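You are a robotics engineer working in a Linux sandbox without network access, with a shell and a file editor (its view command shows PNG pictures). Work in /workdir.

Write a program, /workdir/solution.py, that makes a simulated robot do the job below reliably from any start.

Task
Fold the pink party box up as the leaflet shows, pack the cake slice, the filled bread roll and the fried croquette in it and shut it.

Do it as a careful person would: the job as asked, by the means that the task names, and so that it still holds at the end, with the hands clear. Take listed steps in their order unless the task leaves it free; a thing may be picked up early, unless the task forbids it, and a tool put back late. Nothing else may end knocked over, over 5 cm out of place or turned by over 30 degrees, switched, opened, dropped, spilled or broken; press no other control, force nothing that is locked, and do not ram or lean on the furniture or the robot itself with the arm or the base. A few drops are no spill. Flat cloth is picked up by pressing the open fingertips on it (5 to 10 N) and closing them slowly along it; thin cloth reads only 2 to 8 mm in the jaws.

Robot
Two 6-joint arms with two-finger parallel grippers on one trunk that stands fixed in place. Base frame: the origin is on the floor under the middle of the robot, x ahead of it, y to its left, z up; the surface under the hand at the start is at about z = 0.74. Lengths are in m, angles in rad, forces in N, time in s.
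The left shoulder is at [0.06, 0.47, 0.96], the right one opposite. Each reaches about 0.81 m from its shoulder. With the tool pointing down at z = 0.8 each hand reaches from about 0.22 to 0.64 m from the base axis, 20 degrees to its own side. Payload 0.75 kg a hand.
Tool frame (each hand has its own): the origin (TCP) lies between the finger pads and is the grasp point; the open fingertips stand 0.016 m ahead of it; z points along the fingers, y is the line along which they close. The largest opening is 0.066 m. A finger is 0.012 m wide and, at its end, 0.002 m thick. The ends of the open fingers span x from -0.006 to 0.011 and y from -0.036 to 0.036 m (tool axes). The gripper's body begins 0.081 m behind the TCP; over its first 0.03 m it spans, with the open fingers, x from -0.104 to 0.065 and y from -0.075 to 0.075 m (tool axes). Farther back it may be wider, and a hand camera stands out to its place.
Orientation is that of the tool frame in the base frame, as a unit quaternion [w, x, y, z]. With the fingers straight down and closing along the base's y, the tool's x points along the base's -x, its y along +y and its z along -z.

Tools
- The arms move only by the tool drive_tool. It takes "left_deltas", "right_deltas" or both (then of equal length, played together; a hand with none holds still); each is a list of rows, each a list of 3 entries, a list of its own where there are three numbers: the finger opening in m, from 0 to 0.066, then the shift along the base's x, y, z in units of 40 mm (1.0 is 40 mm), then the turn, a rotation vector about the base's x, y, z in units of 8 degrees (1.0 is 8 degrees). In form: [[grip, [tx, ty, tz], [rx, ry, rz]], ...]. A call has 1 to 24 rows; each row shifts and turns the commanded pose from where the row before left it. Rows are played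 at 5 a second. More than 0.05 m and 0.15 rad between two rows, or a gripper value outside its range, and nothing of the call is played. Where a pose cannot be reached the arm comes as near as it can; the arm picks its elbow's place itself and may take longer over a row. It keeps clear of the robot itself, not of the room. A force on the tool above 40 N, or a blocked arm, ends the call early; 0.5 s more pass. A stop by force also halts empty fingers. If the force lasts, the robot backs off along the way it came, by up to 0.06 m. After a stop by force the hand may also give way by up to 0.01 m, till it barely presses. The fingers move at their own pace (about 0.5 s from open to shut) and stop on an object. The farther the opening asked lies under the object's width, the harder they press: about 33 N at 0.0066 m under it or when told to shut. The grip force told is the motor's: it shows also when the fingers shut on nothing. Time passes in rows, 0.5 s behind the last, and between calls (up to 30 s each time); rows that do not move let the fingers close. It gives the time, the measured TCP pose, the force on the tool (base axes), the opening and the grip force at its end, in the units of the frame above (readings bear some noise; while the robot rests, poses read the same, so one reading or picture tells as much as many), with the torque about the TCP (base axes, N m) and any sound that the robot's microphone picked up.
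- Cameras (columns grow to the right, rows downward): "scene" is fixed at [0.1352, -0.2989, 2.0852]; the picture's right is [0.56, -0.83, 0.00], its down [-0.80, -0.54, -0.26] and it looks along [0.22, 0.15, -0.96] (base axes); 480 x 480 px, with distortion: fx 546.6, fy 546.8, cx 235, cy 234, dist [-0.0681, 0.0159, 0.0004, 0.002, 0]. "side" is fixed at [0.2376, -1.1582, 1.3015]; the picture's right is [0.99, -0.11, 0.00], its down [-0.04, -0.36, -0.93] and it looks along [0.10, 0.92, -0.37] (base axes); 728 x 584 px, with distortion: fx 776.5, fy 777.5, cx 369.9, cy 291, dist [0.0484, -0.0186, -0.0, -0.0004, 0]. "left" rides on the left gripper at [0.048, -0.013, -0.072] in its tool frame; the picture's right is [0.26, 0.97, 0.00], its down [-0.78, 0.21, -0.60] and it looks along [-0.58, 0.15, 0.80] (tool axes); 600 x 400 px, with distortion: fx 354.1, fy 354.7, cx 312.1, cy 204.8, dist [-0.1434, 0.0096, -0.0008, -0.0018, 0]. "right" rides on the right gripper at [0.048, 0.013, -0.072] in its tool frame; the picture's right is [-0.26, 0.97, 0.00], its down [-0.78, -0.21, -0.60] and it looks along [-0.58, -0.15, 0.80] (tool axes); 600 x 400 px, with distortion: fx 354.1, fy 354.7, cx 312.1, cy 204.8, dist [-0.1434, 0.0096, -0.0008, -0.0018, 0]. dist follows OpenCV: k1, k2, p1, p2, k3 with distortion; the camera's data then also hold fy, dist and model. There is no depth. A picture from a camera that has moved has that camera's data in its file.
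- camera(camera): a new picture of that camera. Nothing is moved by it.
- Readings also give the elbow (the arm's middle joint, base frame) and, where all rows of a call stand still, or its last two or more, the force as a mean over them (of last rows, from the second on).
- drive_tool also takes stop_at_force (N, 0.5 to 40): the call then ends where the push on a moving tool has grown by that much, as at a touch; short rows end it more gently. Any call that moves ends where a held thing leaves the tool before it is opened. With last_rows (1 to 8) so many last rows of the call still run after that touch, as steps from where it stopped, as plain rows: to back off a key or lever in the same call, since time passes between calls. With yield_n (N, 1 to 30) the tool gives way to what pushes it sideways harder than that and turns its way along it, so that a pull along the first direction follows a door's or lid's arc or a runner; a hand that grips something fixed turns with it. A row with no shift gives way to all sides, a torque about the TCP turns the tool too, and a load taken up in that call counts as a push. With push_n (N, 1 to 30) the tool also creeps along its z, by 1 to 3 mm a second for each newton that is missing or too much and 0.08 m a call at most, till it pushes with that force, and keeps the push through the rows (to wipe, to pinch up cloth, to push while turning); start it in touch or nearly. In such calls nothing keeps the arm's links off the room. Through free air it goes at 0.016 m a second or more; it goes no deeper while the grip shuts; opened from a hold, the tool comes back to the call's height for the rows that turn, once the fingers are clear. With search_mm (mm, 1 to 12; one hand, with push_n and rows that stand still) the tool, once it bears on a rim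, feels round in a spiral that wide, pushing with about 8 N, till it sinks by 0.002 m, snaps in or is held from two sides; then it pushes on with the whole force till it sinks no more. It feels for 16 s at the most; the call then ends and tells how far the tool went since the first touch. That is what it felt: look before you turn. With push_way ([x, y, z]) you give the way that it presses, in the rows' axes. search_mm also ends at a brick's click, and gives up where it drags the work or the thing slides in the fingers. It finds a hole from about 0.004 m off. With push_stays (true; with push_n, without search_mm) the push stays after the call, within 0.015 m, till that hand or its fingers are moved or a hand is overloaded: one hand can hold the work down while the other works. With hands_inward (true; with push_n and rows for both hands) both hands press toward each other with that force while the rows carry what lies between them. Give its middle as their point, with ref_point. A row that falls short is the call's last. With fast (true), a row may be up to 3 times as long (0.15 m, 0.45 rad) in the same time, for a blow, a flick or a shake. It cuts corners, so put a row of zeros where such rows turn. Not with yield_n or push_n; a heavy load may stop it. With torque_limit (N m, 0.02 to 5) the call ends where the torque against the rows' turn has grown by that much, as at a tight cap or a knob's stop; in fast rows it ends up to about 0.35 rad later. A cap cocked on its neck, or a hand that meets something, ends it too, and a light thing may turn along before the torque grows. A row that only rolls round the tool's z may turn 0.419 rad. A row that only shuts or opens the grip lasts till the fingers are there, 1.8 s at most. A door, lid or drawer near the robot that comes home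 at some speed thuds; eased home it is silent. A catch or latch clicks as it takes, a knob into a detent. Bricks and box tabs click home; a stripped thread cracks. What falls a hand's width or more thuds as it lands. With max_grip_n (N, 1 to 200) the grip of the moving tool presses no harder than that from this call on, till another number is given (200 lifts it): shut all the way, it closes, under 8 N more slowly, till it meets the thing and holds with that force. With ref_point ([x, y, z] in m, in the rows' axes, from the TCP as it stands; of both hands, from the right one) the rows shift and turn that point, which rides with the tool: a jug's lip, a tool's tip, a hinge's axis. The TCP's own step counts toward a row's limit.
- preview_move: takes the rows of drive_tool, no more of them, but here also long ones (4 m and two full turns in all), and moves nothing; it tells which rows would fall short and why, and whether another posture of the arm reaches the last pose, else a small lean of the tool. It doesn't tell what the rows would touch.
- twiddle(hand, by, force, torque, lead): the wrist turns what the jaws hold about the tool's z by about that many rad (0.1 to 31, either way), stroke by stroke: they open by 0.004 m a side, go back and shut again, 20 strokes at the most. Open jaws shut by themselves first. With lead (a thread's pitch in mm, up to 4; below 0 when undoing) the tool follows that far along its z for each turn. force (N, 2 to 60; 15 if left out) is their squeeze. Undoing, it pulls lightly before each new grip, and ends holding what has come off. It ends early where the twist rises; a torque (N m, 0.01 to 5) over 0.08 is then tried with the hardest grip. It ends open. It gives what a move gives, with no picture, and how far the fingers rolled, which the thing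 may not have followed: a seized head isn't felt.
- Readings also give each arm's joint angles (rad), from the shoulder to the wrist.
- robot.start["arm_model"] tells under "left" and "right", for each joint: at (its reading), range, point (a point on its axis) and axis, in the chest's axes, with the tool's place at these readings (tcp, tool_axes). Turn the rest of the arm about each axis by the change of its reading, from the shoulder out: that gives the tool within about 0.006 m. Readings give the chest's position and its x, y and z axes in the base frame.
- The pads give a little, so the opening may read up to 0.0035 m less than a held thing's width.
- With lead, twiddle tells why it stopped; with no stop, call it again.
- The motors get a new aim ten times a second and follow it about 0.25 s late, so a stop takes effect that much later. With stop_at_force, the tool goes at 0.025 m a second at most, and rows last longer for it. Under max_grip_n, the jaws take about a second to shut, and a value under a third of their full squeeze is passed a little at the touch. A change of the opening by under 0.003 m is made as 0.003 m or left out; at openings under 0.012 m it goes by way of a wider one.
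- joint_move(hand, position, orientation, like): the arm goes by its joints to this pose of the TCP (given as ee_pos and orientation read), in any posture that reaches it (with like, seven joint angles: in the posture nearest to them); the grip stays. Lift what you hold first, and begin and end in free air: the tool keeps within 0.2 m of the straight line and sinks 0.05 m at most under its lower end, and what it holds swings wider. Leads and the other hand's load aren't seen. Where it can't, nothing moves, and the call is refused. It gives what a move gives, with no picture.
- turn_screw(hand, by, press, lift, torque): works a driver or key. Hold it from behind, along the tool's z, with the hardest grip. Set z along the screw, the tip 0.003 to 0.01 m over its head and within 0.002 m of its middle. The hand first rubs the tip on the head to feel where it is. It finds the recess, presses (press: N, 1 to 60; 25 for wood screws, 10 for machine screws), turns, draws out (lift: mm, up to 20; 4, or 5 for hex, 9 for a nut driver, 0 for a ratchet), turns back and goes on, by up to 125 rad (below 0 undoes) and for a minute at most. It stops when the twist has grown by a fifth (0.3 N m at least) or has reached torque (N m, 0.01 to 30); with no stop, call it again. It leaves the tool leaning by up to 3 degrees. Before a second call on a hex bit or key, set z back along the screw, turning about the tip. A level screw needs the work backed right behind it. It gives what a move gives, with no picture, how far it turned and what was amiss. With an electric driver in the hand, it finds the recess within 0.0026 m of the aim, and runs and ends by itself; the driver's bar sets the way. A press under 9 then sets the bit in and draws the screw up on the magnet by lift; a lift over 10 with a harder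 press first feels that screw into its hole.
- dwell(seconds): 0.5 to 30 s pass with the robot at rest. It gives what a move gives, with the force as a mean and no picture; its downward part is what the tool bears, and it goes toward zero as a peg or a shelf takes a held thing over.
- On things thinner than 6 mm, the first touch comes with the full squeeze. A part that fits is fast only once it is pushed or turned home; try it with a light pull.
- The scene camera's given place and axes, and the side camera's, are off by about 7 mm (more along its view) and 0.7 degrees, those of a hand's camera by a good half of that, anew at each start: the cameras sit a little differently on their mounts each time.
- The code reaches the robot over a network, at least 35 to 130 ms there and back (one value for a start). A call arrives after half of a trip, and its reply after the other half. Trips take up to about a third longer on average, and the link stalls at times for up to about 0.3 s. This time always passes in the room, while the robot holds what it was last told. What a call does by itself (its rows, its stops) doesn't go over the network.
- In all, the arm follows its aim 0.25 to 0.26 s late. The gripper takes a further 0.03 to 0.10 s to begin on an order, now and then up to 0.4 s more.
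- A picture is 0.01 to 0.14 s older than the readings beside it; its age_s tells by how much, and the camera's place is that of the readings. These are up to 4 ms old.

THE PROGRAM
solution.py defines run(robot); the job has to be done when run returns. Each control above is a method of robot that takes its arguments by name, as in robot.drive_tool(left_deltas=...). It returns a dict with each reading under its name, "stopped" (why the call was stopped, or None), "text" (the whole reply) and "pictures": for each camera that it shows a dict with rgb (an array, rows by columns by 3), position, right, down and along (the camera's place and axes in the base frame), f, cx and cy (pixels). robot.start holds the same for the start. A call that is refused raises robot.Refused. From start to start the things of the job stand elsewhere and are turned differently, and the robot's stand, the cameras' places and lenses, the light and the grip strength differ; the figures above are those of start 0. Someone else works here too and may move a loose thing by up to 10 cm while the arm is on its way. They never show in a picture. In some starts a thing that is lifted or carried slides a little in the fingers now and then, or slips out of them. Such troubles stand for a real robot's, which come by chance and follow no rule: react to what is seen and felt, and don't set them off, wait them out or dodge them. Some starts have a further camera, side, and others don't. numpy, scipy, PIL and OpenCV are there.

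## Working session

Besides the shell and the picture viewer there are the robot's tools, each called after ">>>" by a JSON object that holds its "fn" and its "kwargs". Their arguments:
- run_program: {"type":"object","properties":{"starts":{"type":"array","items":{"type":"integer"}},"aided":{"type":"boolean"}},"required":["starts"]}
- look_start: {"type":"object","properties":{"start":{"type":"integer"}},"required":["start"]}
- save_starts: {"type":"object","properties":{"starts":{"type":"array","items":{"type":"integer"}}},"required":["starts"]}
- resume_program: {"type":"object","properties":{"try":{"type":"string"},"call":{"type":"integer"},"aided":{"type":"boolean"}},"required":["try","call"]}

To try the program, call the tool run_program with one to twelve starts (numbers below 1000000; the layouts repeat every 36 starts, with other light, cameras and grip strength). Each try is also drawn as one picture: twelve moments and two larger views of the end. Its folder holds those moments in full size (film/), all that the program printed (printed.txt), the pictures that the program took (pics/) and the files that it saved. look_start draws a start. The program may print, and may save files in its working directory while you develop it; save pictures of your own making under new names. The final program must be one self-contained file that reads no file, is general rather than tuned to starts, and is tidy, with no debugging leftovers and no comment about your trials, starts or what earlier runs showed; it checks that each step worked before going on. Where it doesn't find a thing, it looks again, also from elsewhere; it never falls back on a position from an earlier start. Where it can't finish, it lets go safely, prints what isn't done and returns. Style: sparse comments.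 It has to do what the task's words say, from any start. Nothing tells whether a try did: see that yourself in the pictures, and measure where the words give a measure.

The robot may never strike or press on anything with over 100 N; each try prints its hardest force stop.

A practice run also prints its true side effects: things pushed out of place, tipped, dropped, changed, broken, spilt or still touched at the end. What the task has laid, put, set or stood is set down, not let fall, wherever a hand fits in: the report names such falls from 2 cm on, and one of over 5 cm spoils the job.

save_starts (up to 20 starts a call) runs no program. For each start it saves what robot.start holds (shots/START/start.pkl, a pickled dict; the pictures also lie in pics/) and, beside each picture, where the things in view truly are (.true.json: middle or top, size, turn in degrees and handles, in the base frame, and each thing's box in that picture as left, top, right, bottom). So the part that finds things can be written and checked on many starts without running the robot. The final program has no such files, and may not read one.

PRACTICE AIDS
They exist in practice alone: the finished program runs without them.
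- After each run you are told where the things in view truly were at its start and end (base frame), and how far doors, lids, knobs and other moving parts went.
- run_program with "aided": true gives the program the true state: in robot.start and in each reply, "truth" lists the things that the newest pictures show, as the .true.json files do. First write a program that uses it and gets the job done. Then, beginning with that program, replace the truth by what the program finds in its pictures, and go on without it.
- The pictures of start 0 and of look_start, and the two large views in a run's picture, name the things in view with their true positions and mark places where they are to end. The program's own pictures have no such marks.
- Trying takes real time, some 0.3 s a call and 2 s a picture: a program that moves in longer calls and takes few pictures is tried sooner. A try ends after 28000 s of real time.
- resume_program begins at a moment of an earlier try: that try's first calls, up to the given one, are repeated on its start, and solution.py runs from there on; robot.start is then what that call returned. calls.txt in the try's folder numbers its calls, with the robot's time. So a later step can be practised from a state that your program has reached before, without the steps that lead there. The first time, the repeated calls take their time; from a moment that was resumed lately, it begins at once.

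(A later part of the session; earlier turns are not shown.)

```bash
cd /workdir && cp solution.py old/devtest_126.py && cp old/final_117.py solution.py && cat dev/job.py
```

```text
def arc(hinge, out, deg, r, t=0):
    """The point r from the crease and t outside the middle of a panel folded by deg."""
    return hinge + (out * cos(deg) + Z * sin(deg)) * r + (out * sin(deg) - Z * cos(deg)) * t


def on_roll(box, angles, r):
    return on_panel(box, 'inner', dict(zip(('front', 'top', 'inner'), angles)), 0, -131.5 - r)


def on_lid(box, angles, r, x=0, inside=0):
    return on_panel(box, 'lid', dict(zip(('back', 'lid'), angles)), x, 124.6 + r, inside)


def ear_way(box, s, e, R, start, peak=155, r=45, grip=40):
    """Waypoints that roll the outer fingertip round an ear's crease, low down so that the side stays upright."""
    u, v = box.x * s, box.y * e
    hinge = box(s * 84, e * 63.2, 17)
    corners = [R @ (k, np.sign(R[:, 1] @ u) * t, 0) for k in (-6, 6) for t in (0, 2)]
    way, p, angles = [], None, np.linspace(peak, start - 4, 13)
    for a, b in zip(angles, np.r_[angles[1:], start - 14]):
        n = u * cos((a + b) / 2) + v * sin((a + b) / 2)
        corner = min(corners, key=lambda c: c @ n) * [1, 1, 0]
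        if p is None:
            p = hinge + (v * cos(a) - u * sin(a)) * r + n * 1.5 - corner
        way.append(at(p + pad(R, u, grip), R, grip, push=-n * (a + 30) / 130))
        p = hinge + rot(Z, (b - a) * s * e) @ (p + corner - hinge) - corner
    return [at(way[-1][0] + u * 13 - v * 10, R, OPEN)] + way[::-1]


def roll_way(box, R, now):
    """Waypoints for the inner finger to curl the front over the ears, while the outer one comes to back the wall."""
    out, way = -box.y, []
    for front, curl in ((35, 16), (48, 28), (60, 40), (69, 50), (75, 62), (79, 76), (82, 90), (85, 104), (87, 118), (89, 132),
                        (90, 146), (90, 160), (90, 172)):
        angles, total = (front, curl / 2, curl / 2), front + curl
        if total < 112:
            p = on_roll(box, angles, 56.5) - Z * 17 + out * 9
        else:
            p = on_roll(box, angles, 43) + out * 2 * (total < 180) + Z * 6 * abs(R[2, 0])
        grip = min(OPEN, (box(0, -68) - p) @ out + np.interp(total, (185, 215), (24, 0))) if total > 170 else OPEN
        push = arc(0, out, min(total, 190), 0, -np.interp(total, (60, 180, 230), (1, 4, 3)))
        way.append(at(p - pad(R, out, grip), R, grip, push))
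    if now['top'] + now['inner'] < 75:
        return [at(way[0][0] + out * 20, R, OPEN)] + way
    leaned = lean(out, 30) @ R      # already curled: the outer finger stands the wall up first
    wall = [arc(box(0, -66.6, 1.5), out, a, 50, 1.5) for a in np.linspace(now['front'] - 15, 90, 4)]
    return [at(p + pad(leaned, out), leaned, OPEN) for p in wall] + [at(way[-4][0] + Z * 10, R, 44)] + way[-4:]


def wing_way(box):
    """Waypoints that lift the lid by its near wing and so crease the back wall."""
    return [at(on_lid(box, angles, 68, -72, 26), lean(-box.y, sum(angles) * 0.38) @ down(box.y), 0)
            for angles in ((0, 0), (10, 4), (25, 8), (45, 12), (66, 12))]


def lid_way(box, path, depth=-1.5, force=1.5):
    """Waypoints for the inner finger to push the lid over, while the other one backs the rear wall."""
    R, way = lean(box.y, 38) @ down(box.x), []
    for *angles, r in path:
        if angles[0] < 65:
            p, push = on_lid(box, angles, r) - Z * 30 - box.y * 4, -box.y * force
        else:
            inward = arc(0, box.y, sum(angles), 0, -1)
            p, push = on_lid(box, angles, r) + inward * depth, inward * force
        way.append(at(p + pad(R, -box.y), R, OPEN, push))
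    return way


class Job(Bench):
    FAR_SIDE, WALLS, LID, SHUT = Pose(360, 135, 12), Pose(418, 60, 2), Pose(408, -125, 2), Pose(385, 10, 0)
    SLOTS = {'croquette': (8, 41, 24), 'bread roll': (-39, -2, 0), 'cake slice': (30, -6, 0)}      # x, y and the hand's lean
    ASIDE = -255

    def holds(self, spots):
        """Ways to press on one of these spots with shut fingers."""
        return [Option(a, [(p, lean(heading(home(a, p) + way), deg) @ down(heading(home(a, p) + bulk)), 0)], cost + deg / 10,
                       line=line, graze=6, margin=p[0] - self.table.near)
                for a in self.arms for line, p, cost in spots
                for way, deg in [(0, 10)] + [(way, deg) for way in (-60, -30, 0, 30, 60) for deg in (22, 34)]
                for bulk in (50, 95, 140, 180, 220, 265, 310)]

    def pushers(self, hinges, out, length, last):
        """Ways to push a panel's edge with the pad of the outer finger, up to last(hinge)."""
        along, options = np.cross(Z, out), []
        tilts, skews = (-30, -20, -10, 10, 20, 30), ((20, 12, 26)[self.attempt % 3], 27)
        for arm, (line, hinge), tilt, tip_in, bulk, skew in product(self.arms, hinges, tilts, (12, 17), (-1, 1), skews):
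            R = rot(Z, skew * np.sign(tilt)) @ lean(along, tilt) @ lean(out, tip_in) @ down(along * bulk)
            tips = (arc(hinge, out, 0, length + 10), OPEN), (arc(hinge, out, 90, length - 14), 59), last(hinge)
            poses = [(p + pad(R, out, grip), R, grip) for p, grip in tips]
            inset = (hinge + out * length)[0] - self.table.near
            options.append(Option(arm, poses, abs(line) / 20 + abs(tilt) / 10 + (17 - tip_in) / 3 + 8 * (skew != skews[0]),
                                  line=line, reach=555, margin=max(inset - 14, -inset - 4)))
        return options

    def lift_edge(self, arm, hinge, out, length):
        """Lift a panel off the table by the friction on its edge, so that it stays ajar. Gives the felt crease."""
        edge, force = arc(hinge, out, 0, length, 1.5), (10, 13, 8)[self.attempt % 3]
        before = edge + out * 10
        if self.attempt % 2 and (edge + out * 45)[0] > self.table.near + 15:      # feel for the table first
            self.go({arm: [at(before + Z * 3, step=5), at(before, push=-Z * 5, step=3)]})
            low = np.r_[edge[:2], arm.tip[2]]
            self.go({arm: [at(low + out * 10, push=-Z), at(low - out * 6, push=-Z, step=3)]})
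            self.go({arm: [at(low, push=-Z * 5 - out * 3)] * 3 + [at(push=-Z * 3.5 - out * force)]})
        else:
            self.go({arm: [at(before + Z * 3, step=5), at(before, push=-Z * 2.5, step=3),
                           at(edge, push=-Z * 2.5 - out * 3, step=4), at(push=-Z * 2.5 - out * force)]})
        miss = arm.tip - edge
        felt = hinge + out * np.clip(miss @ out + 2, -8, 8) + Z * np.clip(miss[2], -4, 4)
        self.go({arm: [at(push=-Z * k - out * force) for k in (1.2, 0)] +
                      [at(arc(hinge, out, a, length, 1.5), push=-out * force) for a in (2, 6, *np.linspace(14, 42, 4))]})
        self.go({arm: [at(arc(felt, out, 25, length + 6, 1.5)), at(arc(felt, out, 0, length + 8, -4), step=8)]})
        return felt

    def fold_over(self, worker, name, hinge, out, length, top, hold):
        """Lift a panel, get beneath it, and hold it folded to top so that it springs back to where it should stand."""
        arm, R = worker.arm, worker.R
        hinge = hinge + pad(R, out) + Z * 6 * abs(R[2, 0])
        if self.angles[name] < 12:
            hinge = self.lift_edge(arm, hinge, out, length)

        def over(a, push):
            grip = np.interp(a, (80, 150), (OPEN, 16))
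            return at(arc(hinge, out, a, length - 14, 1.5) + pad(R, out, grip - OPEN), grip=grip, push=arc(0, out, a, 0, -push))

        way = [at(arc(hinge, out, 0, length + 6, 1.5) + Z * 2, step=4),
               at(arc(hinge, out, 0, length - 1, 1.5) + Z * 2, push=-out * 3, step=4)]
        way += [at(arc(hinge, out, a, length, 1.5) + R[:, 2] * 12, push=-out * 5) for a in range(18, 72, 9)]
        self.go({arm: way + [over(a, np.interp(a, (140, 170), (4, 11))) for a in np.linspace(80, top, 9)]}, hold=hold)
        self.go({arm: [over(a, 0) for a in np.linspace(top - 10, 80, 4)] +
                      [at(arc(hinge, out, 72, length - 5, 3)), at(arc(hinge, out, 76, length + 20, 3))]})

    def fold_side(self, s):
        side, ears, lines = ('side', s), [('ear', s, 1), ('ear', s, -1)], (-45, 0, 45)

        def step(box):
            out = box.x * s
            return (self.pushers([(y, box(s * 81.5, y, 1.5)) for y in lines], out, 58.2, lambda c: (arc(c, out, 165, 44), 16)),
                    self.holds([(y, box(-s * 50, y + d, 3), abs(d) / 5)
                                for y in lines for d in (-20, 0, 20) if abs(y + d) < 50]),
                    [side], [{side: 135}, {side: 160, **dict.fromkeys(ears, -77)}])

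        if s > 0 and not self.attempt:
            self.arrange(step, self.FAR_SIDE)
            self.calibrate()
        worker = self.engage(step, self.FAR_SIDE if s > 0 else self.WALLS)
        self.outcomes = [{side: a, **dict.fromkeys(ears, e)} for a, e in ((92, -35), (92, -15), (60, -15), (20, 0), (0, 0))]
        self.fold_over(worker, side, self.box(s * 81.5, worker.line, 1.5), self.box.x * s, 58.2, 167, 30)

    def fold_ear(self, s, e):
        ear = 'ear', s, e

        def step(box):
            options = []
            for arm, tilt, bulk in product(self.arms, (24, 30), (-1, 1)):
                way = ear_way(box, s, e, lean(box.y * e, tilt) @ down(box.y * bulk), self.angles[ear])
                options.append(Option(arm, [way[i][:3] for i in (0, 4, 9, -1)], abs(tilt - 28) / 10, reach=580))
            return (options, self.holds([(0, box(-s * x, -e * y, 3), y / 10) for x in (0, 25, 50) for y in (-20, 0, 20, 40)]),
                    [('side', s), ear], [{ear: a} for a in (45, 90, 135)])

        worker = self.engage(step, self.WALLS)
        self.outcomes = [{('side', s): 82, ear: a} for a in (87, self.angles[ear])]
        arm, way = worker.arm, ear_way(self.box, s, e, worker.R, min(self.angles[ear], 70))
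        self.go({arm: way}, hold=12)
        self.go({arm: [at(*point[:3]) for point in way[-2:-7:-1]] + [at(way[-6][0] + Z * 70)]})

    def raise_front(self):
        """The hand that holds a side lifts the box a little, so that the other gets a finger under the front."""
        def step(box):
            return (self.pushers([(0, box(0, -128, 1.5))], -box.y, 60, lambda _: (on_roll(box, (82, 28, 28), 44), OPEN)),
                    self.pinches(box), ['front', 'top', 'inner'], [dict(front=70, top=25, inner=25)])

        worker = self.engage(step, self.WALLS)
        sides = {('side', s): self.angles['side', s] - 2 for s in (1, -1)}
        self.outcomes = [dict(front=a, top=b, inner=b) | sides for a, b in ((41, 10), (15, 8), (0, 8), (0, 0))]
        arm, R, box, out = worker.arm, worker.R, self.box, -self.box.y
        holder = self.left if arm is self.right else self.right
        level, shift = holder.aim(), pad(R, out) + Z * 6 * abs(R[2, 0])
        self.go({arm: [at(box(0, -198, 2) + shift, step=4)],
                 holder: [at(level[0] + Z * 11, rot(box.x, -2) @ level[1], step=4)]})
        way = [at(box(0, -184, 2) + shift, push=-out * 2, step=4)]
        way += [at(on_roll(box, a, 56.5) + shift + R[:, 2] * 12, push=-out * 2)
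                for a in ((3, 10, 10), (8, 15, 15), (15, 19, 19), (25, 22, 22), (37, 24, 24))]
        way += [at(on_roll(box, a, 44) + shift, push=-out * 2)
                for a in ((50, 25, 25), (62, 26, 26), (72, 27, 27), (82, 28, 28))]
        self.go({arm: way, holder: [at(), at(), at(*level, step=4)]}, hold=2)
        self.go({arm: [at(on_roll(box, a, 44) + shift) for a in ((62, 22, 22), (45, 16, 16))] +
                      [at(on_roll(box, (30, 10, 10), 70) + shift + Z * 20)]})

    def square_side(self, s):
        box, things = self.box, [self.things(self.box)]
        options = ranked(o.rate(self.table, things) for o in self.pinches(box) if o.side == s)
        if options:
            self.note('square', box, options[0].margin, options[:1])  #DEV
            self.approach(options[:1], box)
            self.pinch(options[0], box)
            self.inspect()

    def lock_tabs(self, arm, box, R):
        """Squeeze the double wall and rock it, which walks its tabs along the floor until they click into their slots."""
        self.go({arm: [at(grip=32), at(box(0, -59, 14), lean(box.y, -7) @ R, step=6)]})
        self.shut(arm, 200)
        for tilt in (0, 7, 0, -7) * 3 + (0,):
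            self.go({arm: [at(R=lean(box.y, tilt) @ R)]}, hold=1)
            self.locked = arm.width < 12 and self.clicks > 0
            if self.locked and not tilt:
                break
        middle = (arm.tip - box.c) @ box.y
        self.open(arm, 30)
        return middle

    def level_top(self, arm, box, middle):
        """The fingers stay a little apart, so that no edge of the card jams between them."""
        self.go({arm: [at(box(0, middle, 85))]})
        for y in (middle + 1, middle + 4):
            self.go({arm: [at(box(0, y, 78), grip=4)]}, hold=2, free=True)
            self.go({arm: [at(box(0, y, 61), push=-Z * 14, step=5)]}, hold=2)
            self.go({arm: [at(), at(box(0, y, 85))]})

    def roll_front(self):
        """Curl the front over the ears and lock it."""
        def step(box):
            options = []
            for arm, tilt, bulk in product(self.arms, (-20, -10, 0, 10, 20), (-1, 1)):
                way = roll_way(box, lean(box.x, tilt) @ down(box.x * bulk), self.angles)
                options.append(Option(arm, [way[i][:3] for i in (0, -6, -1)], abs(tilt) / 10, reach=570))
            return (options, self.pinches(box), ['front', 'top', 'inner', ('ear', 1, -1), ('ear', -1, -1)],
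                    [dict(front=90, top=45, inner=45)])

        for s in (1, -1):
            if self.angles['front'] < 80 and (self.attempt or self.angles['side', s] < 87):
                self.square_side(s)
        worker = self.engage(step, self.WALLS)
        self.outcomes = [dict(front=a, top=b, inner=c)
                         for a, b, c in ((90, 90, 90), (52, 56, 44), (50, 30, 70), (47, 12, 45), (47, 22, 8))]
        arm, R, box = worker.arm, worker.poses[-1][1], self.box
        way = roll_way(box, R, self.angles)
        self.go({arm: way[:-4]})
        if arm.tip[2] > arm.aim()[0][2] + 9:
            raise Trouble('the front does not curl over')
        self.go({arm: way[-4:]}, step=4)      # slowly, as the jaws run ahead of the arm
        for _ in range(4):
            middle = self.lock_tabs(arm, box, R)
            if self.locked:
                del self.outcomes[1:]
                self.estimate.fold({name: 90 for s in (-1, 1) for name in (('side', s), ('ear', s, -1))}, 1)
                return self.level_top(arm, box, middle)
        self.go({arm: [at(box(0, -66, 30), grip=OPEN), at(box(0, -75, 115), step=10)]})

    def fold_wing(self, s):
        wing = 'wing', s

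        def step(box):
            out = box.x * s
            return (self.pushers([(0, box(s * 77.2, 201, 1.5))], out, 49.8, lambda c: (arc(c, out, 165, 36), 16)),
                    self.holds([(0, box(-s * x, 201 + d, 3), abs(d) / 5 + (55 - x) / 10)
                                for x in (25, 40, 55) for d in (-20, 0, 20)]),
                    [wing], [{wing: 135}])

        worker = self.engage(step, self.LID)
        self.outcomes = [{wing: a} for a in (98, 60, 20, 0)]
        self.fold_over(worker, wing, self.box(s * 77.2, 201, 1.5), self.box.x * s, 49.8, 163, 25)

    def fold_flap(self):
        """Only part way: the flap's spring against the front wall is what keeps the lid shut."""
        def step(box):
            lines = (-30, 0, 30)
            return (self.pushers([(x, box(x, 247.1, 1.5)) for x in lines], box.y, 49.6, lambda c: (arc(c, box.y, 120, 36), 38)),
                    self.holds([(x, box(x + d, y, 3), abs(d) / 5) for x in lines for d in (-15, 0, 15) for y in (135, 150)]),
                    ['flap'], [{'flap': 120}])

        worker = self.engage(step, self.LID)
        self.outcomes = [{'flap': a} for a in (70, 45, 20, 0)]
        self.fold_over(worker, 'flap', self.box(worker.line, 247.1, 1.5), self.box.y, 49.6, 118, 25)

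    def set_aside(self, kind):
        food, table = self.foods[kind], self.table
        if not food.inside(self.box) and food.gap(panel_points(self.box, self.angles, self.raised())) < 45:
            self.drag(Pose(*self.box(0, 70)[:2], self.box.yaw))      # the wall leaves the hand no room
        others = [f for f in self.foods.values() if f.kind != kind]
        taken = np.vstack([panel_points(self.box, self.angles, PANELS)] + [f.points for f in others])
        spots = [np.array([x, y, TABLE]) for x in range(260, 621, 20) for y in range(self.ASIDE - 25, -460, -20)
                 if x > table.near + 50 and y > table.right + 50]

        def gap(p):
            return min(np.linalg.norm((taken - p)[:, :2], axis=1).min(), table.room(p[None]) - 8, 62)

        spots = [p for p in spots if gap(p) > 45]
        if not spots:
            raise Trouble(f'no room is found for the {kind}')
        spot = min(spots, key=lambda p: np.linalg.norm(p - food.centre) + 2 * max(p[0] - 500, 0) - 30 * gap(p))
        places = [(Food(kind, spot, heading(a)), 1, np.eye(3), abs(sin(a)) * 4) for a in range(0, 360, 45)]
        things, path = self.things(self.box, [kind]), np.linspace(food.centre, spot, 30)
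        passed = things[np.linalg.norm(things[:, None, :2] - path[:, :2], axis=2).min(1) < 48]
        height = np.maximum(passed[:, 2] - TABLE + 14, 42).max(initial=16)
        self.carry(kind, lambda food: self.transfers(food, places, height, 1) or self.fetches(food))

    def fetches(self, food):
        """Ways to bring a food that lies too far out nearer to the right shoulder."""
        things, way = self.things(self.box, [food.kind]), home(self.right, food.centre)
        places = [Food(food.kind, food.centre + heading(way + a) * r, rot(Z, spin) @ food.axis)
                  for a in (-50, -25, 0, 25, 50) for r in (45, 100) for spin in range(0, 360, 45)]
        places = [(f, 1, np.eye(3), max(np.linalg.norm((f.centre - self.right.kin.shoulder)[:2]) - 660, 0) / 2)
                  for f in places if f.gap(things) > 12 and self.table.room(f.points) > 0]
        return self.transfers(food, places, 42, 2)

    def packed(self, kind):
        """In the box and, if it can be had, set down clear of the lid's wings and flap; these nudge round things aside."""
        food = self.foods[kind]
        x, y, _ = ((food.points - self.box.c) @ self.box.R).T
        clear = np.abs(x).max() < 68 and y.min() > -48 or kind != 'cake slice'
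        return food.inside(self.box) and (clear and kind != self.taken or self.attempt > 2)

    def pack(self, kind):
        self.arrange(self.lid_step, self.SHUT)
        box, others = self.box, [f for f in self.foods.values() if f.kind != kind]
        x, y, deg = self.SLOTS[kind]
        places = [(Food(kind, box(x + dx, y + dy), box.x * way), 5 + deg / 10, lean(-box.y, deg), np.hypot(dx, dy) / 1.5)
                  for way in (1, -1) for dx in (0, -5, 5) for dy in (0, -4, 4)]
        places = [place for place in places if all(f.gap(place[0].points) > 4 for f in others)]

        def aim(p):
            self.confirm(box, self.left)
            return box.carried(self.box, p)

        if not self.transfers(self.foods[kind], places, 74):
            return self.set_aside(kind)
        self.carry(kind, lambda food: self.transfers(food, places, 74), aim)

    def raise_back(self):
        def step(box):
            way = wing_way(box)
            return ([Option(self.left, [(*way[0][:2], 36), way[2][:3], way[-1][:3]])],
                    self.holds([(0, box(x, y, 3), x / 10) for x in (0, 25) for y in (-10, 10)]),
                    ['back', 'lid', 'flap', ('wing', 1), ('wing', -1)], [{'back': 70}])

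        arm = self.engage(step, self.SHUT).arm
        self.outcomes = [dict(back=a, lid=b) for a, b in ((26, 0), (10, 15), (0, 0))]
        way = wing_way(self.box)
        self.go({arm: [at(way[0][0], step=8)]})
        self.shut(arm, 6)
        self.go({arm: way}, step=15, hold=20)
        self.go({arm: [way[-2]]})
        self.open(arm, 30)
        self.go({arm: [at(arm.tip - arm.R[:, 2] * 70)]})

    def lid_step(self, box):
        way = lid_way(box, ((25, 0, 124), (62, 10, 124), (90, 90, 50)))
        holds = [(box(0, -58, 62), lean(-box.y, 58) @ down(box.x), 0), (box(0, -51, 92), lean(-box.y, 36) @ down(box.x), 0)]
        worker = Option(self.left, [point[:3] for point in way], shared=2, graze=99)
        return [worker], [Option(self.right, holds, graze=99)], [], [{}]

    def shut_lid(self):
        """One hand pushes the lid over; the other holds the front, steers the flap in behind it and presses the lid home."""
        worker, holder = self.arrange(self.lid_step, self.SHUT)
        arm, other, planned = worker.arm, holder.arm, self.box
        self.approach([holder], planned)
        self.press({other: planned.carried(self.box, holder.p)}, 8)
        self.confirm(planned, other)
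        self.outcomes = [dict(back=a, lid=b, flap=c)
                         for a, b, c in ((88, 92, 87), (85, 75, 75), (59, 54, 60), (50, 25, 65), (26, 5, 70))]
        box, out = self.box, self.box.y
        p, R, grip, *_ = lid_way(box, [(25, 0, 124)])[0]

        def lower(lid, ways):
            self.go({arm: lid_way(box, [(90, lid, 50 / sin(lid))], 2, 4), **ways})
            if arm.tip[2] > arm.aim()[0][2] + 12:
                raise Trouble('the lid does not go down')

        self.travel({arm: (p + out * 25, R, grip)}, 210)
        self.go({arm: lid_way(box, ((25, 5, 124), (45, 5, 124), (62, 10, 124), (70, 10, 66), (85, 14, 66), (90, 25, 66),
                                    (90, 40, 52), (90, 54, 47), (90, 56, 58)))})
        self.go({other: [at(other.tip), at(other.tip + Z * 5 - out * 2, step=3), at(box(0, -105, 72))]})
        self.go({arm: lid_way(box, [(90, 61, 57)]), other: [at(box(0, -115, 125), holder.poses[1][1]), at(box(0, -73, 135))]})
        self.go({other: [at(box(0, y, z), push=out * 2, step=8) for y, z in ((-63, 105), (-51, 92))]})
        for y, z, lid in ((-52, 82, 66), (-54, 71, 76)):
            lower(lid, {other: [at(box(0, y, z), push=out * 2, step=8)]})
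        self.go({other: [at(box(0, -100, 92))]})
        for lid in (83, 90):
            lower(lid, {})
        self.go({other: [at(box(0, -40, 92)), at(box(0, -40, 62), push=-Z * 4, step=6)]}, hold=10)
        self.go({arm: [at(arm.tip + Z * 60 + out * 10, step=10)], other: [at(other.tip), at(other.tip + Z * 60, step=10)]})

    def steps(self):
        """What is to be done: its name, how, and whether it is done."""
        def folded(name, least):
            return lambda: self.angles[name] > least - self.attempt

        steps = [('find the things', self.survey, lambda: bool(self.foods)),
                 ('clear the table', lambda: self.set_aside(self.in_the_way()[0].kind), lambda: not self.in_the_way())]
        steps += [('fold up a side', partial(self.fold_side, s), folded(('side', s), 83)) for s in (1, -1)]
        steps += [('fold in an ear', partial(self.fold_ear, s, e), folded(('ear', s, e), 76 - 6 * e))
                  for e in (1, -1) for s in (1, -1)]
        steps += [('raise the front', self.raise_front, folded('front', 25)),
                  ('lock the front wall', self.roll_front, lambda: self.locked and self.angles['front'] > 80)]
        steps += [('fold a wing of the lid', partial(self.fold_wing, s), folded(('wing', s), 80)) for s in (1, -1)]
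        steps += [('fold the flap of the lid', self.fold_flap, folded('flap', 55))]
        steps += [('raise the back wall', self.raise_back, lambda: self.angles['back'] + self.angles['lid'] > 18)]
        steps += [('pack the ' + kind, partial(self.pack, kind), partial(self.packed, kind)) for kind in self.SLOTS]
        return steps + [('shut the lid', self.shut_lid, lambda: self.angles['back'] + self.angles['lid'] > 170)]

    def in_the_way(self):
        return sorted((f for f in self.foods.values() if f.centre[1] > self.ASIDE), key=lambda f: f.centre[1])

    def see_through(self, action, done):
        """Do a step until it is seen to be done; after a trouble, nothing is tried before the box is found again."""
        troubles, unsure = 0, False
        for self.attempt in range(10):
            try:
                if unsure:
                    self.recover()
                unsure = False
                if done() or troubles > 5:
                    break
                action()
                if self.outcomes != [{}]:
                    self.inspect()
            except (Trouble, ValueError, IndexError) as trouble:      # the latter two: a fit or a search came up empty
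                print('trying again:', trouble)
                troubles, unsure = troubles + 1, True
        return not unsure and done()

    def recover(self):
        self.let_go()
        if not all(arm.synced for arm in self.arms):      # close to the shoulders, the arms sag least
            self.move({arm: self.parked(arm) for arm in self.arms})
        if self.foods:
            self.inspect()
            if self.angles['back'] < 40:
                with suppress(Trouble):
                    self.find_foods()


def run(robot):
    job = Job(robot, robot.start)
    steps = job.steps()
    while steps and job.see_through(*steps[0][1:]):
        steps.pop(0)
    if steps:
        with suppress(Trouble):
            job.let_go()
        print('not done:', ', '.join(name for name, _, _ in steps))
```

```bash
cd /workdir && cat dev/base.py
```

```text
class Bench(Motion):
    """Keeps track of the box and the foods, and moves them about the table."""
    SPOTS = {'base': [(0, 15), (0, -30)], 'back': [(0, 90)], 'lid': [(0, 165), (0, 230)], 'front': [(0, -100)],
             'inner': [(0, -165)], ('side', 1): [(105, 0)], ('side', -1): [(-105, 0)]}

    def __init__(self, robot, start):
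        super().__init__(robot, start)
        self.estimate, self.table, self.white, self.seen = Estimate(), None, {}, {}
        self.outcomes, self.attempt, self.locked = [{}], 0, False
        self.taken = None      # the food that was taken up and has not been set down since

    @property
    def box(self):
        return self.estimate.box

    @property
    def angles(self):
        return self.estimate.angles

    @property
    def foods(self):
        """Where they were last seen; those in the box go with it."""
        return {kind: food.carried(box, self.box) if food.inside(box) else food for kind, (food, box) in self.seen.items()}

    def raised(self):
        return [name for name, (R, _) in panel_frames(self.angles).items() if R[2, 2] < 0.99]

    def things(self, box, but=()):
        """Points on the raised panels and on the foods, were the box in that pose."""
        now = self.box
        foods = [now.carried(box, f.points) if f.inside(now) else f.points for f in self.foods.values() if f.kind not in but]
        return np.vstack([panel_points(box, self.angles, [name for name in self.raised() if name not in but]), *foods])

    def move(self, goals):
        top = max(panel_points(self.box, {**self.angles, **angles}, PANELS)[:, 2].max() for angles in self.outcomes)
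        self.travel(goals, max(top - TABLE + 28, 90))

    def parked(self, arm, y=480):
        return np.array([300, y * arm.side, TABLE + 200]), down(X), OPEN

    def picture(self, arm=None):
        name = arm.name if arm else 'scene'
        picture = self.estimate.place(Picture(self.robot.camera(camera=name)['pictures'][name], arm))
        if name not in self.white:
            self.white[name] = picture.table_colour()
        picture.balance(self.white[name])
        return picture

    def explain(self, pictures, shift):
        """Fit the likeliest outcome of the last step to the pictures. Gives how many rim samples agree and how many don't."""
        fits = []
        for angles in self.outcomes:
            estimate = copy.deepcopy(self.estimate)
            estimate.loosen(Estimate.BOX, (shift, shift, shift / 3))
            estimate.loosen(np.r_[Estimate.OFFSET['left'], Estimate.OFFSET['right']], 0.04 * D)
            estimate.loosen(Estimate.FOLDS, np.where(np.abs(estimate.x[Estimate.FOLDS]) > 5, shift / 5, 0))
            estimate.fold(angles)
            agree, differ = np.sum([estimate.fit(picture) for picture in pictures], 0)
            fits.append((agree / 15 - differ - 12 * bool(fits), agree, differ, estimate))
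        _, agree, differ, estimate = max(fits, key=lambda fit: fit[0])
        self.fits = fits  #DEV
        if agree > 3 * differ:
            self.estimate, self.outcomes = estimate, [{}]
            for arm in self.arms:
                arm.correct(estimate.x[Estimate.OFFSET[arm.name]])
        return agree, differ

    def views(self, arm, target, height):
        """The poses from which the arm's camera sees the target between the fingers."""
        options = []
        for bulk in range(0, 360, 30):
            for way, deg in [(0, 0)] + [(way, deg) for way in range(0, 360, 45) for deg in (17, 34)]:
                R = lean(heading(way), deg) @ down(heading(bulk))
                ray = R @ SIGHT
                p = target + ray * (height - 88 * R[2, 2]) / ray[2] - R @ (45, 0, -88)
                if p[0] > 270 and p[1] * arm.side > -200:
                    options.append(Option(arm, [(p, R, OPEN)], bulk=heading(bulk)).rate(self.table, [np.zeros((0, 3))]))
        return [o for o in options if o.margin > 14]

    def lookout(self, arm, target):
        wanted = target + (-70, 190 * arm.side, 0)
        options = [o for o in self.views(arm, target, 220) if (o.p - target)[1] * arm.side > 130]
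        if not options:
            return self.parked(arm)
        return min(options, key=lambda o: np.linalg.norm((o.p - wanted)[:2]) - 150 * o.bulk @ heading(-30 * arm.side)).poses[0]

    def find_box(self, picture, yaws):
        score, *pose = self.estimate.search(picture, yaws)
        if score > 0.4:
            self.estimate.put(Estimate.BOX, pose, (12, 12, 3))
            self.estimate.fit(picture)
        return score > 0.4

    def inspect(self, shift=5):
        """Look the box over with all cameras, and search for it if it isn't as expected."""
        self.let_go()
        expected = copy.deepcopy(self.estimate)
        for attempt in range(4):
            self.move({arm: self.lookout(arm, self.box(0, 40)) for arm in self.arms})
            pictures = [self.picture(), self.picture(self.left), self.picture(self.right)]
            worked, (agree, differ) = self.outcomes[0], self.explain(pictures, shift)
            if agree > 3 * differ:
                for name in LEAVES:
                    if name in worked:
                        self.estimate.measure(pictures, name)
                return
            if attempt in (1, 2):
                self.move({arm: self.parked(arm, 400 + 60 * attempt) for arm in self.arms})
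                pictures = [self.picture()]
            self.estimate = copy.deepcopy(expected)
            if attempt < 3:
                self.find_box(pictures[0], self.box.yaw + (np.arange(-45, 46, 3) if attempt < 2 else np.arange(0, 360, 4)))
        raise Trouble('the box is not found')

    def confirm(self, planned, *arms):
        """Check from where the hands are that the box still lies as planned, and refine its pose."""
        agree, differ = self.explain([self.picture(arm) for arm in arms], 4)
        if agree <= 3 * differ + 20:
            agree, differ = self.explain([self.picture()], 4)
        if 0 < differ >= agree / 3 or not self.box.near(planned, 14, 5):
            raise Trouble('the box has moved')

    def calibrate(self):
        """Look at the blank in postures far apart until the cameras' places on the hands are known."""
        for arm, other in (self.arms, self.arms[::-1]):
            options = self.views(arm, self.box(0, 30), 110)
            joints, taken = np.array([arm.kin.inverse(o.p, o.R) * [1, 1, 1, 1, 1, 0.4] for o in options]), []
            mount = Estimate.CAMERA[arm.name][:3]
            while len(taken) < min(len(options) / 3, 7) and self.estimate.P.diagonal()[mount].max() > 1.2:
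                known = joints[taken] if taken else joints.mean(0)
                taken.append(np.linalg.norm(joints[:, None] - known, axis=2).min(1).argmax())
                self.move({arm: options[taken[-1]].poses[0], other: self.parked(other)})
                self.explain([self.picture(arm)], 0)

    def survey(self):
        """Find the blank, the table and the foods, and calibrate the arms and cameras on the blank."""
        self.estimate, self.table = Estimate(), None
        for y in (480, 600, 330):
            self.move({arm: self.parked(arm, y) for arm in self.arms})
            picture = self.picture()
            if self.find_box(picture, range(-180, 180, 4)):
                break
        else:
            raise Trouble('the blank is not found')
        self.table = Table(picture, self.estimate.silhouette(picture, self.estimate.x)[0])
        self.inspect(0)
        self.calibrate()
        self.move({arm: self.parked(arm) for arm in self.arms})
        agree, differ = self.explain([self.picture()], 0)
        if agree <= 8 * differ:
            raise Trouble('the blank has moved')
        self.table = Table(picture, self.estimate.silhouette(picture, self.estimate.x)[0])
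        self.table.widen(self.picture(self.right))
        self.find_foods()

    def find_foods(self):
        found, spots = {}, [(x, y) for y in (-250, -80, -380) for x in (350, 520)]
        for spot in [None, *spots]:
            if spot:
                options = self.views(self.right, np.r_[spot, TABLE], 200)
                self.move({self.left: self.parked(self.left), self.right: max(options, key=lambda o: -o.R[2, 2]).poses[0]})
            else:
                self.move({arm: self.parked(arm, 560) for arm in self.arms})
            for picture in [self.picture()] + ([self.picture(self.right)] if spot else []):
                found = {**{f.kind: f for f in find_foods(picture, self.table)}, **found}
            if len(found.keys() | {f.kind for f in self.foods.values() if f.inside(self.box)}) == len(Food.SIZES):
                self.seen.update({kind: (food, self.box) for kind, food in found.items()})
                return
        raise Trouble('not found: ' + ', '.join(kind for kind in Food.SIZES if kind not in found))

    def approach(self, options, planned):
        """Bring the hands to just over their first poses, checking on the way that the box is still there."""
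        height = max(max(o.p[2] for o in options) - TABLE + 30, self.things(planned)[:, 2].max(initial=0) - TABLE + 28, 90)
        goals = {o.arm: (o.arm.above(o.p, o.R, height), o.R, o.grip) for o in options}
        self.move({arm: goals.get(arm) or self.parked(arm) for arm in self.arms})
        self.confirm(planned, *goals)
        self.go({o.arm: [at(planned.carried(self.box, o.p) + Z * 15)] for o in options}, step=25)
        for o in options:
            o.arm.learn(12)

    def press(self, spots, force):
        self.go({arm: [at(p + Z * 5, step=6), at(p - Z, push=-Z * 3, step=3)] for arm, p in spots.items()})
        if any(arm.tip[2] > p[2] + 7 for arm, p in spots.items()):
            raise Trouble('something is in the way of the fingers')
        self.go({arm: [at(arm.tip, push=-Z * force)] for arm in spots})

    def footing(self, box):
        """The margin that the box leaves to the table's edge, the leaflet and the foods beside it."""
        points = panel_points(box, self.angles, PANELS)
        beside = [f.gap(points) - 8 for f in self.foods.values() if not f.inside(self.box)]
        return min(box(*MIDDLE)[0] - self.table.near - 22, self.table.room(points), *beside)

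    def draggers(self, box, goal):
        """Rated ways for a hand to press on the flat card and go along with it to that pose."""
        half, options = box.towards(goal, 0.5), []
        things = [self.things(box), self.things(goal)]
        spots = [(*spot, 3) for name, spots in self.SPOTS.items() if name not in self.raised() for spot in spots]
        for arm, spot, deg, bulk in product(self.arms, spots, (6, 20, 34), (0, 70, -70)):
            way = home(arm, half(*spot))
            R = lean(heading(way), deg) @ down(-heading(way + bulk))
            poses = [(b(*spot), b.R @ half.R.T @ R, 0) for b in (box, goal)]
            cost = deg / 10 + abs(bulk) / 30 + np.linalg.norm(spot - MIDDLE) / 60
            inset = min(p[0] for p, _, _ in poses) - self.table.near
            options.append(Option(arm, poses, cost, spot=np.array(spot), margin=inset, shared=1, graze=9))
        return [o.rate(self.table, things) for o in options]

    def pinches(self, *boxes):
        """Ways to take an upright side between the pads, with the box in each of these poses."""
        sides, height = [s for s in (1, -1) if self.angles['side', s] > 70], 44 if self.locked else 32
        return [Option(arm, [(box(s * 84, y, height), lean(box.y, tilt) @ down(box.y * bulk), 48) for box in boxes],
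                       abs(y) / 10 + abs(tilt) / 10, side=s)
                for s, arm, y, tilt, bulk in product(sides, self.arms, (0, -20, 20), range(-36, 37, 12), (-1, 1))]

    def pinch(self, option, planned):
        """Take a side; this also stands it upright, while the box slides to suit the fingers."""
        self.go({option.arm: [at(planned.carried(self.box, option.p) - self.box.x * 2.5 * option.side, step=8)]})
        self.shut(option.arm, 20)
        if not 0.7 < option.arm.width < 7:
            raise Trouble('the side is not held')
        self.estimate.fold({('side', option.side): 90}, 2)

    def pull(self, option, goal):
        box, arm = self.box, option.arm
        self.approach([option], box)
        self.pinch(option, box)
        start, p, R = self.box, arm.tip, arm.R
        self.estimate.put(Estimate.BOX, np.r_[goal.c[:2], goal.yaw], (8, 8, 3))
        self.go({arm: [at(start.carried(b, p), b.R @ start.R.T @ R) for b in (start.towards(goal, 0.5), goal)]}, step=12)

    def slide(self, hands, goal):
        box = self.box
        self.approach(hands, box)
        path = [self.box.towards(goal, t) for t in np.linspace(0, 1, 5)]
        self.press({o.arm: path[0](*o.spot) for o in hands}, 7)
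        self.estimate.put(Estimate.BOX, np.r_[goal.c[:2], goal.yaw], (12, 12, 4 if len(hands) == 2 else 10))
        ways = {o.arm: [at(np.r_[b(*o.spot)[:2], o.arm.tip[2]], b.R @ box.R.T @ o.R, step=10,
                           push=5 * unit(b(*o.spot) - a(*o.spot) + 1e-6) - Z * 7) for a, b in zip(path, path[1:])]
                for o in hands}
        self.go({o.arm: ways[o.arm] + [at(push=-Z * 7), at(), at(goal(*o.spot) + Z * 20, step=10)] for o in hands})

    def mover(self, box, goal, least=0):
        """A way to move the box between these poses: by a side, or flat under the fingertips (of both hands, to turn it)."""
        def apart(a, b):
            return (a.arm is self.left and np.linalg.norm(a.spot - b.spot) >= 135
                    and min((p[0] - q[0])[1] for p, q in zip(a.poses, b.poses)) > 90)

        for o in ranked(o.rate(self.table, [self.things(box), self.things(goal)]) for o in self.pinches(box, goal))[:1]:
            if o.margin > least + 3:
                self.note('drag', goal, o.margin, [o])  #DEV
                return partial(self.pull, o, goal)
        options = self.draggers(box, goal)
        margin, *hands = choose(options, options, apart, lambda o: o)
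        if margin > least:
            self.note('drag', goal, margin, hands)  #DEV
            return partial(self.slide, hands, goal)
        for o in ranked(options) if goal.yaw == box.yaw else ():
            if np.linalg.norm(o.spot - MIDDLE) < 120 and o.margin > least:
                self.note('drag', goal, o.margin, [o])  #DEV
                return partial(self.slide, [o], goal)

    def clearance(self, box, goal):
        """How far the card stays from the leaflet and from the robot's column on its way between these poses."""
        points = np.vstack([panel_points(box.towards(goal, t), self.angles, PANELS) for t in (0.3, 0.6, 1)])
        return min(self.table.room(points), np.hypot(*points.T[:2]).min() - COLUMN)

    def turning_place(self, spin):
        """Where there is both room and reach to turn the box by that much."""
        turns = [[centred(np.array([x, y, TABLE]), self.box.yaw + a) for a in (0, spin)]
                 for x in range(400, 299, -10) for y in range(60, 161, 20)]
        turns.sort(key=lambda t: np.linalg.norm(t[0](*MIDDLE)[:2] - (400, 80)) / 10 - min(self.clearance(*t), 10))
        return next((t for t in turns[:20] if self.mover(*t)), turns[0])

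    def drag(self, goal):
        """Move the box towards that pose; a wide turn is made in parts."""
        box = self.box
        spin = wrap(goal.yaw - box.yaw)
        if abs(spin) > 55:
            start, end = self.turning_place(45 * np.sign(spin))
            goal = end if box.near(start, 45, 1) else start
        elif self.clearance(box, goal) < -8:
            goal = centred(goal(*MIDDLE), box.yaw)
        half, level = box.towards(goal, 0.5), centred(goal(*MIDDLE), box.yaw)
        for part, least in [(goal, 0), (half, 0)] + [(level, 0)] * (not box.near(level, 15, 1)) + [(half, -8)]:
            move = self.mover(box, part, least)
            if move:
                move()
                return self.inspect(0)
        raise Trouble('the box is out of reach')

    def plan(self, box, step, least):
        """step(box) gives the worker's and the holder's options, the worked panels, and angles that these pass through."""
        if self.footing(box) <= least:
            return -np.inf, None, None
        workers, holders, worked, states = step(box)
        riders = [name for name in states[-1] if name not in worked]
        things, now = self.things(box, worked + riders), panel_points(box, self.angles, worked + riders)
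        last = np.vstack([things, panel_points(box, {**self.angles, **states[-1]}, riders)])
        swept = np.vstack([things] + [panel_points(box, {**self.angles, **angles}, worked + riders) for angles in states])
        margin, worker, holder = choose([o.rate(self.table, [things, things, last], now, least) for o in workers], holders,
                                        lambda a, b: a.line == b.line, lambda o: o.rate(self.table, [swept], now, least), least)
        return min(margin, self.footing(box)), worker, holder

    def best_pose(self, step, usual):
        """The pose nearest to the usual one that leaves a step a good margin, or else the best one; and that margin."""
        best, goal = -15, usual
        changes = np.mgrid[-60:61:20, -40:41:40, -10:11:10].reshape(3, -1).T
        changes = sorted(changes, key=lambda d: np.linalg.norm(d * (1, 1, 3)))
        for scale, enough in ((1, 10), (0.4, 5)):
            x, y, yaw = *goal.c[:2], goal.yaw
            for change in changes:
                if best >= enough:
                    break
                pose = Pose(*((x, y, yaw) + change * scale))
                margin = self.plan(pose, step, best + 1)[0]
                if margin > best + 1:
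                    best, goal = margin, pose
        self.note('goal', goal, best, [])  #DEV
        return goal, best

    def arrange(self, step, usual):
        """Drag the box to where a step can be done, at or near its usual pose; gives the hands' options there."""
        goal, wanted = None, 4
        for _ in range(14):
            margin, *hands = self.plan(self.box, step, wanted) if self.box.near(usual, 110, 19) else [-np.inf]
            if margin > wanted:
                self.note('plan', self.box, margin, hands)  #DEV
                return hands
            if goal:
                wanted -= 2 * (self.box.near(goal, 20, 8) and wanted > -6)
                self.drag(goal)
            else:
                goal, best = self.best_pose(step, usual)
                if best < -8:
                    break
                wanted = min(wanted, best - 3)
        raise Trouble('no place is found for the next step')

    def engage(self, step, usual, force=20):
        """Hold the box down with one hand and bring the other to its place; gives that one's option."""
        worker, holder = self.arrange(step, usual)
        planned = self.box
        self.approach([worker, holder], planned)
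        if holder.grip:
            self.pinch(holder, planned)
        else:
            self.press({holder.arm: planned.carried(self.box, holder.p)}, force)
        self.confirm(planned, worker.arm)
        return worker

    def grasps(self, food, daring):
        """Ways to take a food: squarely; if daring, askew too; if more so, with either hand and at full stretch."""
        ways = {'cake slice': [(90, 42, 0), (0, 54, 6), (62, 53, 10), (118, 53, 10)],
                'croquette': [(90, 24, 0), (60, 30, 8), (120, 30, 8), (0, 58, 24)],
                'bread roll': [(a, 51, 0) for a in range(0, 180, 30)]}[food.kind]
        stretches = product(self.arms, (0, 10, -10), (0, 12, 22)) if daring > 1 else [(self.right, 0, 0)]
        play = 11 if food.inside(self.box) else 22
        for (arm, cant, short), (angle, width, cost), flip in product(stretches, ways, (0, 180)):
            closing = rot(Z, angle + flip) @ food.axis
            span = max(np.ptp(food.points @ closing), width)
            for tilt in (0, 12, -12, 24, -24, 33, -33, 40, -40, 46, -46) if daring or not cost else ():
                R = rot(closing, tilt) @ frame(-Z, closing)
                p = food.centre + Z * food.height / 2 + R[:, 2] * (food.height / 4 - 3 * sin(abs(tilt))) / cos(tilt)
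                pose = p + Z * abs(cant) * 0.3 - R[:, 2] * (short, short, 0), lean(closing, cant) @ R, min(span + play, OPEN)
                yield Option(arm, [pose], cost + abs(tilt) / 8 + (abs(cant) + short) / 3 + max(15 + 20 * R[2] @ SIGHT, 0),
                             width=width, span=span)

    def transfers(self, food, places, height, daring=0):
        """Rated ways to take the food to one of these places: a Food, the floor's height, the hand's lean and a cost."""
        things, options = self.things(self.box, [food.kind]), []
        grasps = ranked(o.rate(self.table, [things], least=-2) for o in self.grasps(food, daring))
        for o in grasps:      # a wall may hide the food from the hovering hand's camera
            view = np.linspace(food.centre, o.p + o.R @ (57, 0, -163), 30)[6:]
            o.cost += max(20 - np.linalg.norm(things[:, None] - view, axis=2).min(initial=20), 0)
        for o, (place, floor, tilt, extra) in product(ranked(grasps)[:90], places):
            spin = tilt @ frame(Z, place.axis) @ frame(Z, o.R[:, 0] * [1, 1, 0] if food.kind == 'bread roll' else food.axis).T
            p1, angle = place.centre + spin @ (o.p - food.centre) + Z * floor, rotvec(spin)
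            poses = [*o.poses, ((o.p + p1) / 2 + Z * height, turn(angle / 2) @ o.R, o.width),
                     (p1, spin @ o.R, min(o.span + 7, OPEN))]
            option = Option(o.arm, poses, o.cost + extra + np.linalg.norm(angle), width=o.width, height=height, up=tilt[:, 2],
                            margin=min(jaw_gap(things, *pose) for pose in poses[::2]))
            option.place = place  #DEV
            options.append(option.rate(self.table, [things], least=-2))
        return ranked(options)

    def spot(self, arm, kind, near):
        """Look for a food near that point with the arm's camera."""
        found = [f for f in find_foods(self.picture(arm), self.table, near[:2], (70, 70), 1) if f.kind == kind]
        if not found:
            raise Trouble(f'the {kind} is not where it should be')
        self.seen[kind] = min(found, key=lambda f: np.linalg.norm(f.centre - near)), self.box

    def sight(self, kind, transfers):
        """Hover over a food until the way chosen to move it still suits what the hand's camera shows."""
        planned = None
        for _ in range(4):
            ways = transfers(self.foods[kind])
            if not ways:
                raise Trouble(f'no way is found to move the {kind}')
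            for o in (o for o in ways if planned and o.arm is planned.arm):
                if o.merit > ways[0].merit - 8 and np.linalg.norm(o.p - planned.p) < 25 and np.trace(o.R @ planned.R.T) > 2.8:
                    return o
            planned = ways[0]
            self.move({self.right: self.parked(self.right), self.left: self.lookout(self.left, self.box(0, 60)),
                       planned.arm: (planned.p + planned.R @ (12, 0, -75), planned.R, OPEN)})
            self.spot(planned.arm, kind, planned.p)
        raise Trouble(f'the {kind} keeps moving')

    def carry(self, kind, transfers, before_placing=lambda p: p):
        """Take a food to another place, or put it back if that can't be done."""
        o = self.sight(kind, transfers)
        self.note('carry', o.place, o.margin, [o])  #DEV
        arm, ((p, R, grip), _, (p1, R1, grip1)) = o.arm, o.poses
        self.go({arm: [at(p - R[:, 2] * 33, R)]}, step=20, free=True)
        food = self.foods[kind]
        self.spot(arm, kind, p)
        if np.linalg.norm(self.foods[kind].centre - food.centre) > 4 + self.attempt:
            raise Trouble(f'the {kind} has moved')
        halfway = p + R[:, 2] * (TABLE + food.height - 8 - p[2]) / R[2, 2]
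        self.go({arm: [at(p - R[:, 2] * 30, grip=grip), at(halfway, step=8)]})
        if arm.tip[2] > halfway[2] + 6.5 + self.attempt / 2:
            raise Trouble(f'a finger has come down on the {kind}')
        self.go({arm: [at(p, step=8)]})
        self.shut(arm, 4)
        held, rise, self.taken = arm.width, o.up * o.height / o.up[2], kind
        if not food.width - 14 < held < o.width + 2:
            raise Trouble(f'the {kind} is not held well')
        try:
            self.go({arm: [at(p + Z * o.height, step=12), at(p1 + rise + Z * 5, R1)]}, step=20, free=True)
            p1 = before_placing(p1)
            self.go({arm: [at(p1 + rise - o.up * 5, step=5)]}, free=True)
        except Trouble:
            if arm.width > held - 7:
                self.go({arm: [at(p + Z * o.height, R, step=20), at(p + Z * 2, step=8)]})
            raise
        if arm.width < held - 7:
            raise Trouble(f'the {kind} has slipped')
        self.go({arm: [at(p1 + o.up * min(o.height - 6, 15), step=10), at(p1, step=4)]})
        self.open(arm, grip1)
        self.taken = None
        self.go({arm: [at(p1 + R1 @ (0, 0, -30), step=10), at(p1 + R1 @ (0, 0, -75) + Z * 10),
                       at(p1 + R1 @ (12, 0, -75) + Z * 10, grip=OPEN)]})
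        self.spot(arm, kind, p1)
```

```bash
cd /workdir && cat drop.sh build.py
```

```text
#!/bin/bash
# drop.sh RUN:STEP "{'cake slice':0.5}" [last]
(echo "DROPS=$2"; cat dev/e30.py) > dev/e31.py
python3 build.py from=$1 extra=e31 last=${3:-99}
import sys,glob,pickle,base64,zlib,re
# build.py final | build.py [from=RUN_startN:STEP] [last=N] [film=a,b] [extra=file]
A=dict(a.split('=') for a in sys.argv[1:] if '=' in a)
parts=[open(f'dev/{n}.py').read() for n in ('core','model','see','plan','base','job')]
src='\n\n'.join(parts)
if 'final' in sys.argv:
    src=''.join(l for l in src.splitlines(True) if '#DEV' not in l)
else:
    st=None
    if 'from' in A:
        r,k=A['from'].split(':'); s=pickle.load(open(f'runs/{r}/state.pkl','rb'))[int(k)]; st=base64.b64encode(zlib.compress(pickle.dumps(s))).decode(); print('resume',r,'call',s[2])
    src+=f"\nSTATE={st!r}\nLAST={A.get('last',99)}\nFILM={A.get('film','').split(',')}\n"+open('dev/dbg.py').read()+(open(f"dev/{A['extra']}.py").read() if 'extra' in A else '')
compile(src,'solution.py','exec'); open(A.get('out','solution.py'),'w').write(src)
```

```bash
cd /workdir && cat dev/e30.py && ./drop.sh 116_start154:16 "{'cake slice':[1.0]}"
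```

```text
_go=Dev.go; _left={k:list(np.atleast_1d(v)) for k,v in DROPS.items()}
def go(s,ways,**k):
    f=sys._getframe(1)
    if f.f_code.co_name=='carry' and 'held' in f.f_locals and _left.get(f.f_locals['kind']) and f.f_locals['o'].height==74 and f.f_locals['p1'][1]>-100 and len(list(ways.values())[0])==2 and k.get('free'):
        t=_left[f.f_locals['kind']].pop(0); (a,way),=ways.items(); p0,p1,R0,R1=way[0][0],way[1][0],a.aim()[1],way[1][1]
        Job.go(s,{a:[way[0],at(p0+(p1-p0)*t,turn(rotvec(R1@R0.T)*t)@R0)]},step=20)
        s.robot.drive_tool(right_deltas=[[min(a.width+6,66)/1000,[0,0,0],[0,0,0]]]*4)
        Job.go(s,{a:[at(grip=0)]},hold=5)
        s.robot.camera(camera='scene'); T=s.robot.T
        print('while testing: dropped',*[f"{n[:8]} {np.round(np.array(v['centre'])*1000).astype(int)} t{v['tilt']}" for n,v in T.items() if f.f_locals['kind'] in n])
        raise Trouble('test drop')
    name=f.f_code.co_name
    goal={a:next((w[0] for w in way[::-1] if w[0] is not None),a.aim()[0]) for a,way in ways.items()}
    Job.go(s,ways,**k)
    if name!='travel':
        print(f"  #{s.robot.n} {name}",*[f"{a.name[0]}:e={np.round(a.tip-goal[a]).astype(int)} F={np.round(s.robot.last[a.name+'_wrist_force']).astype(int)} g={a.width:.0f}" for a in ways],'|'+s.truth())
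Dev.go=go
resume 116_start154 call 465
```

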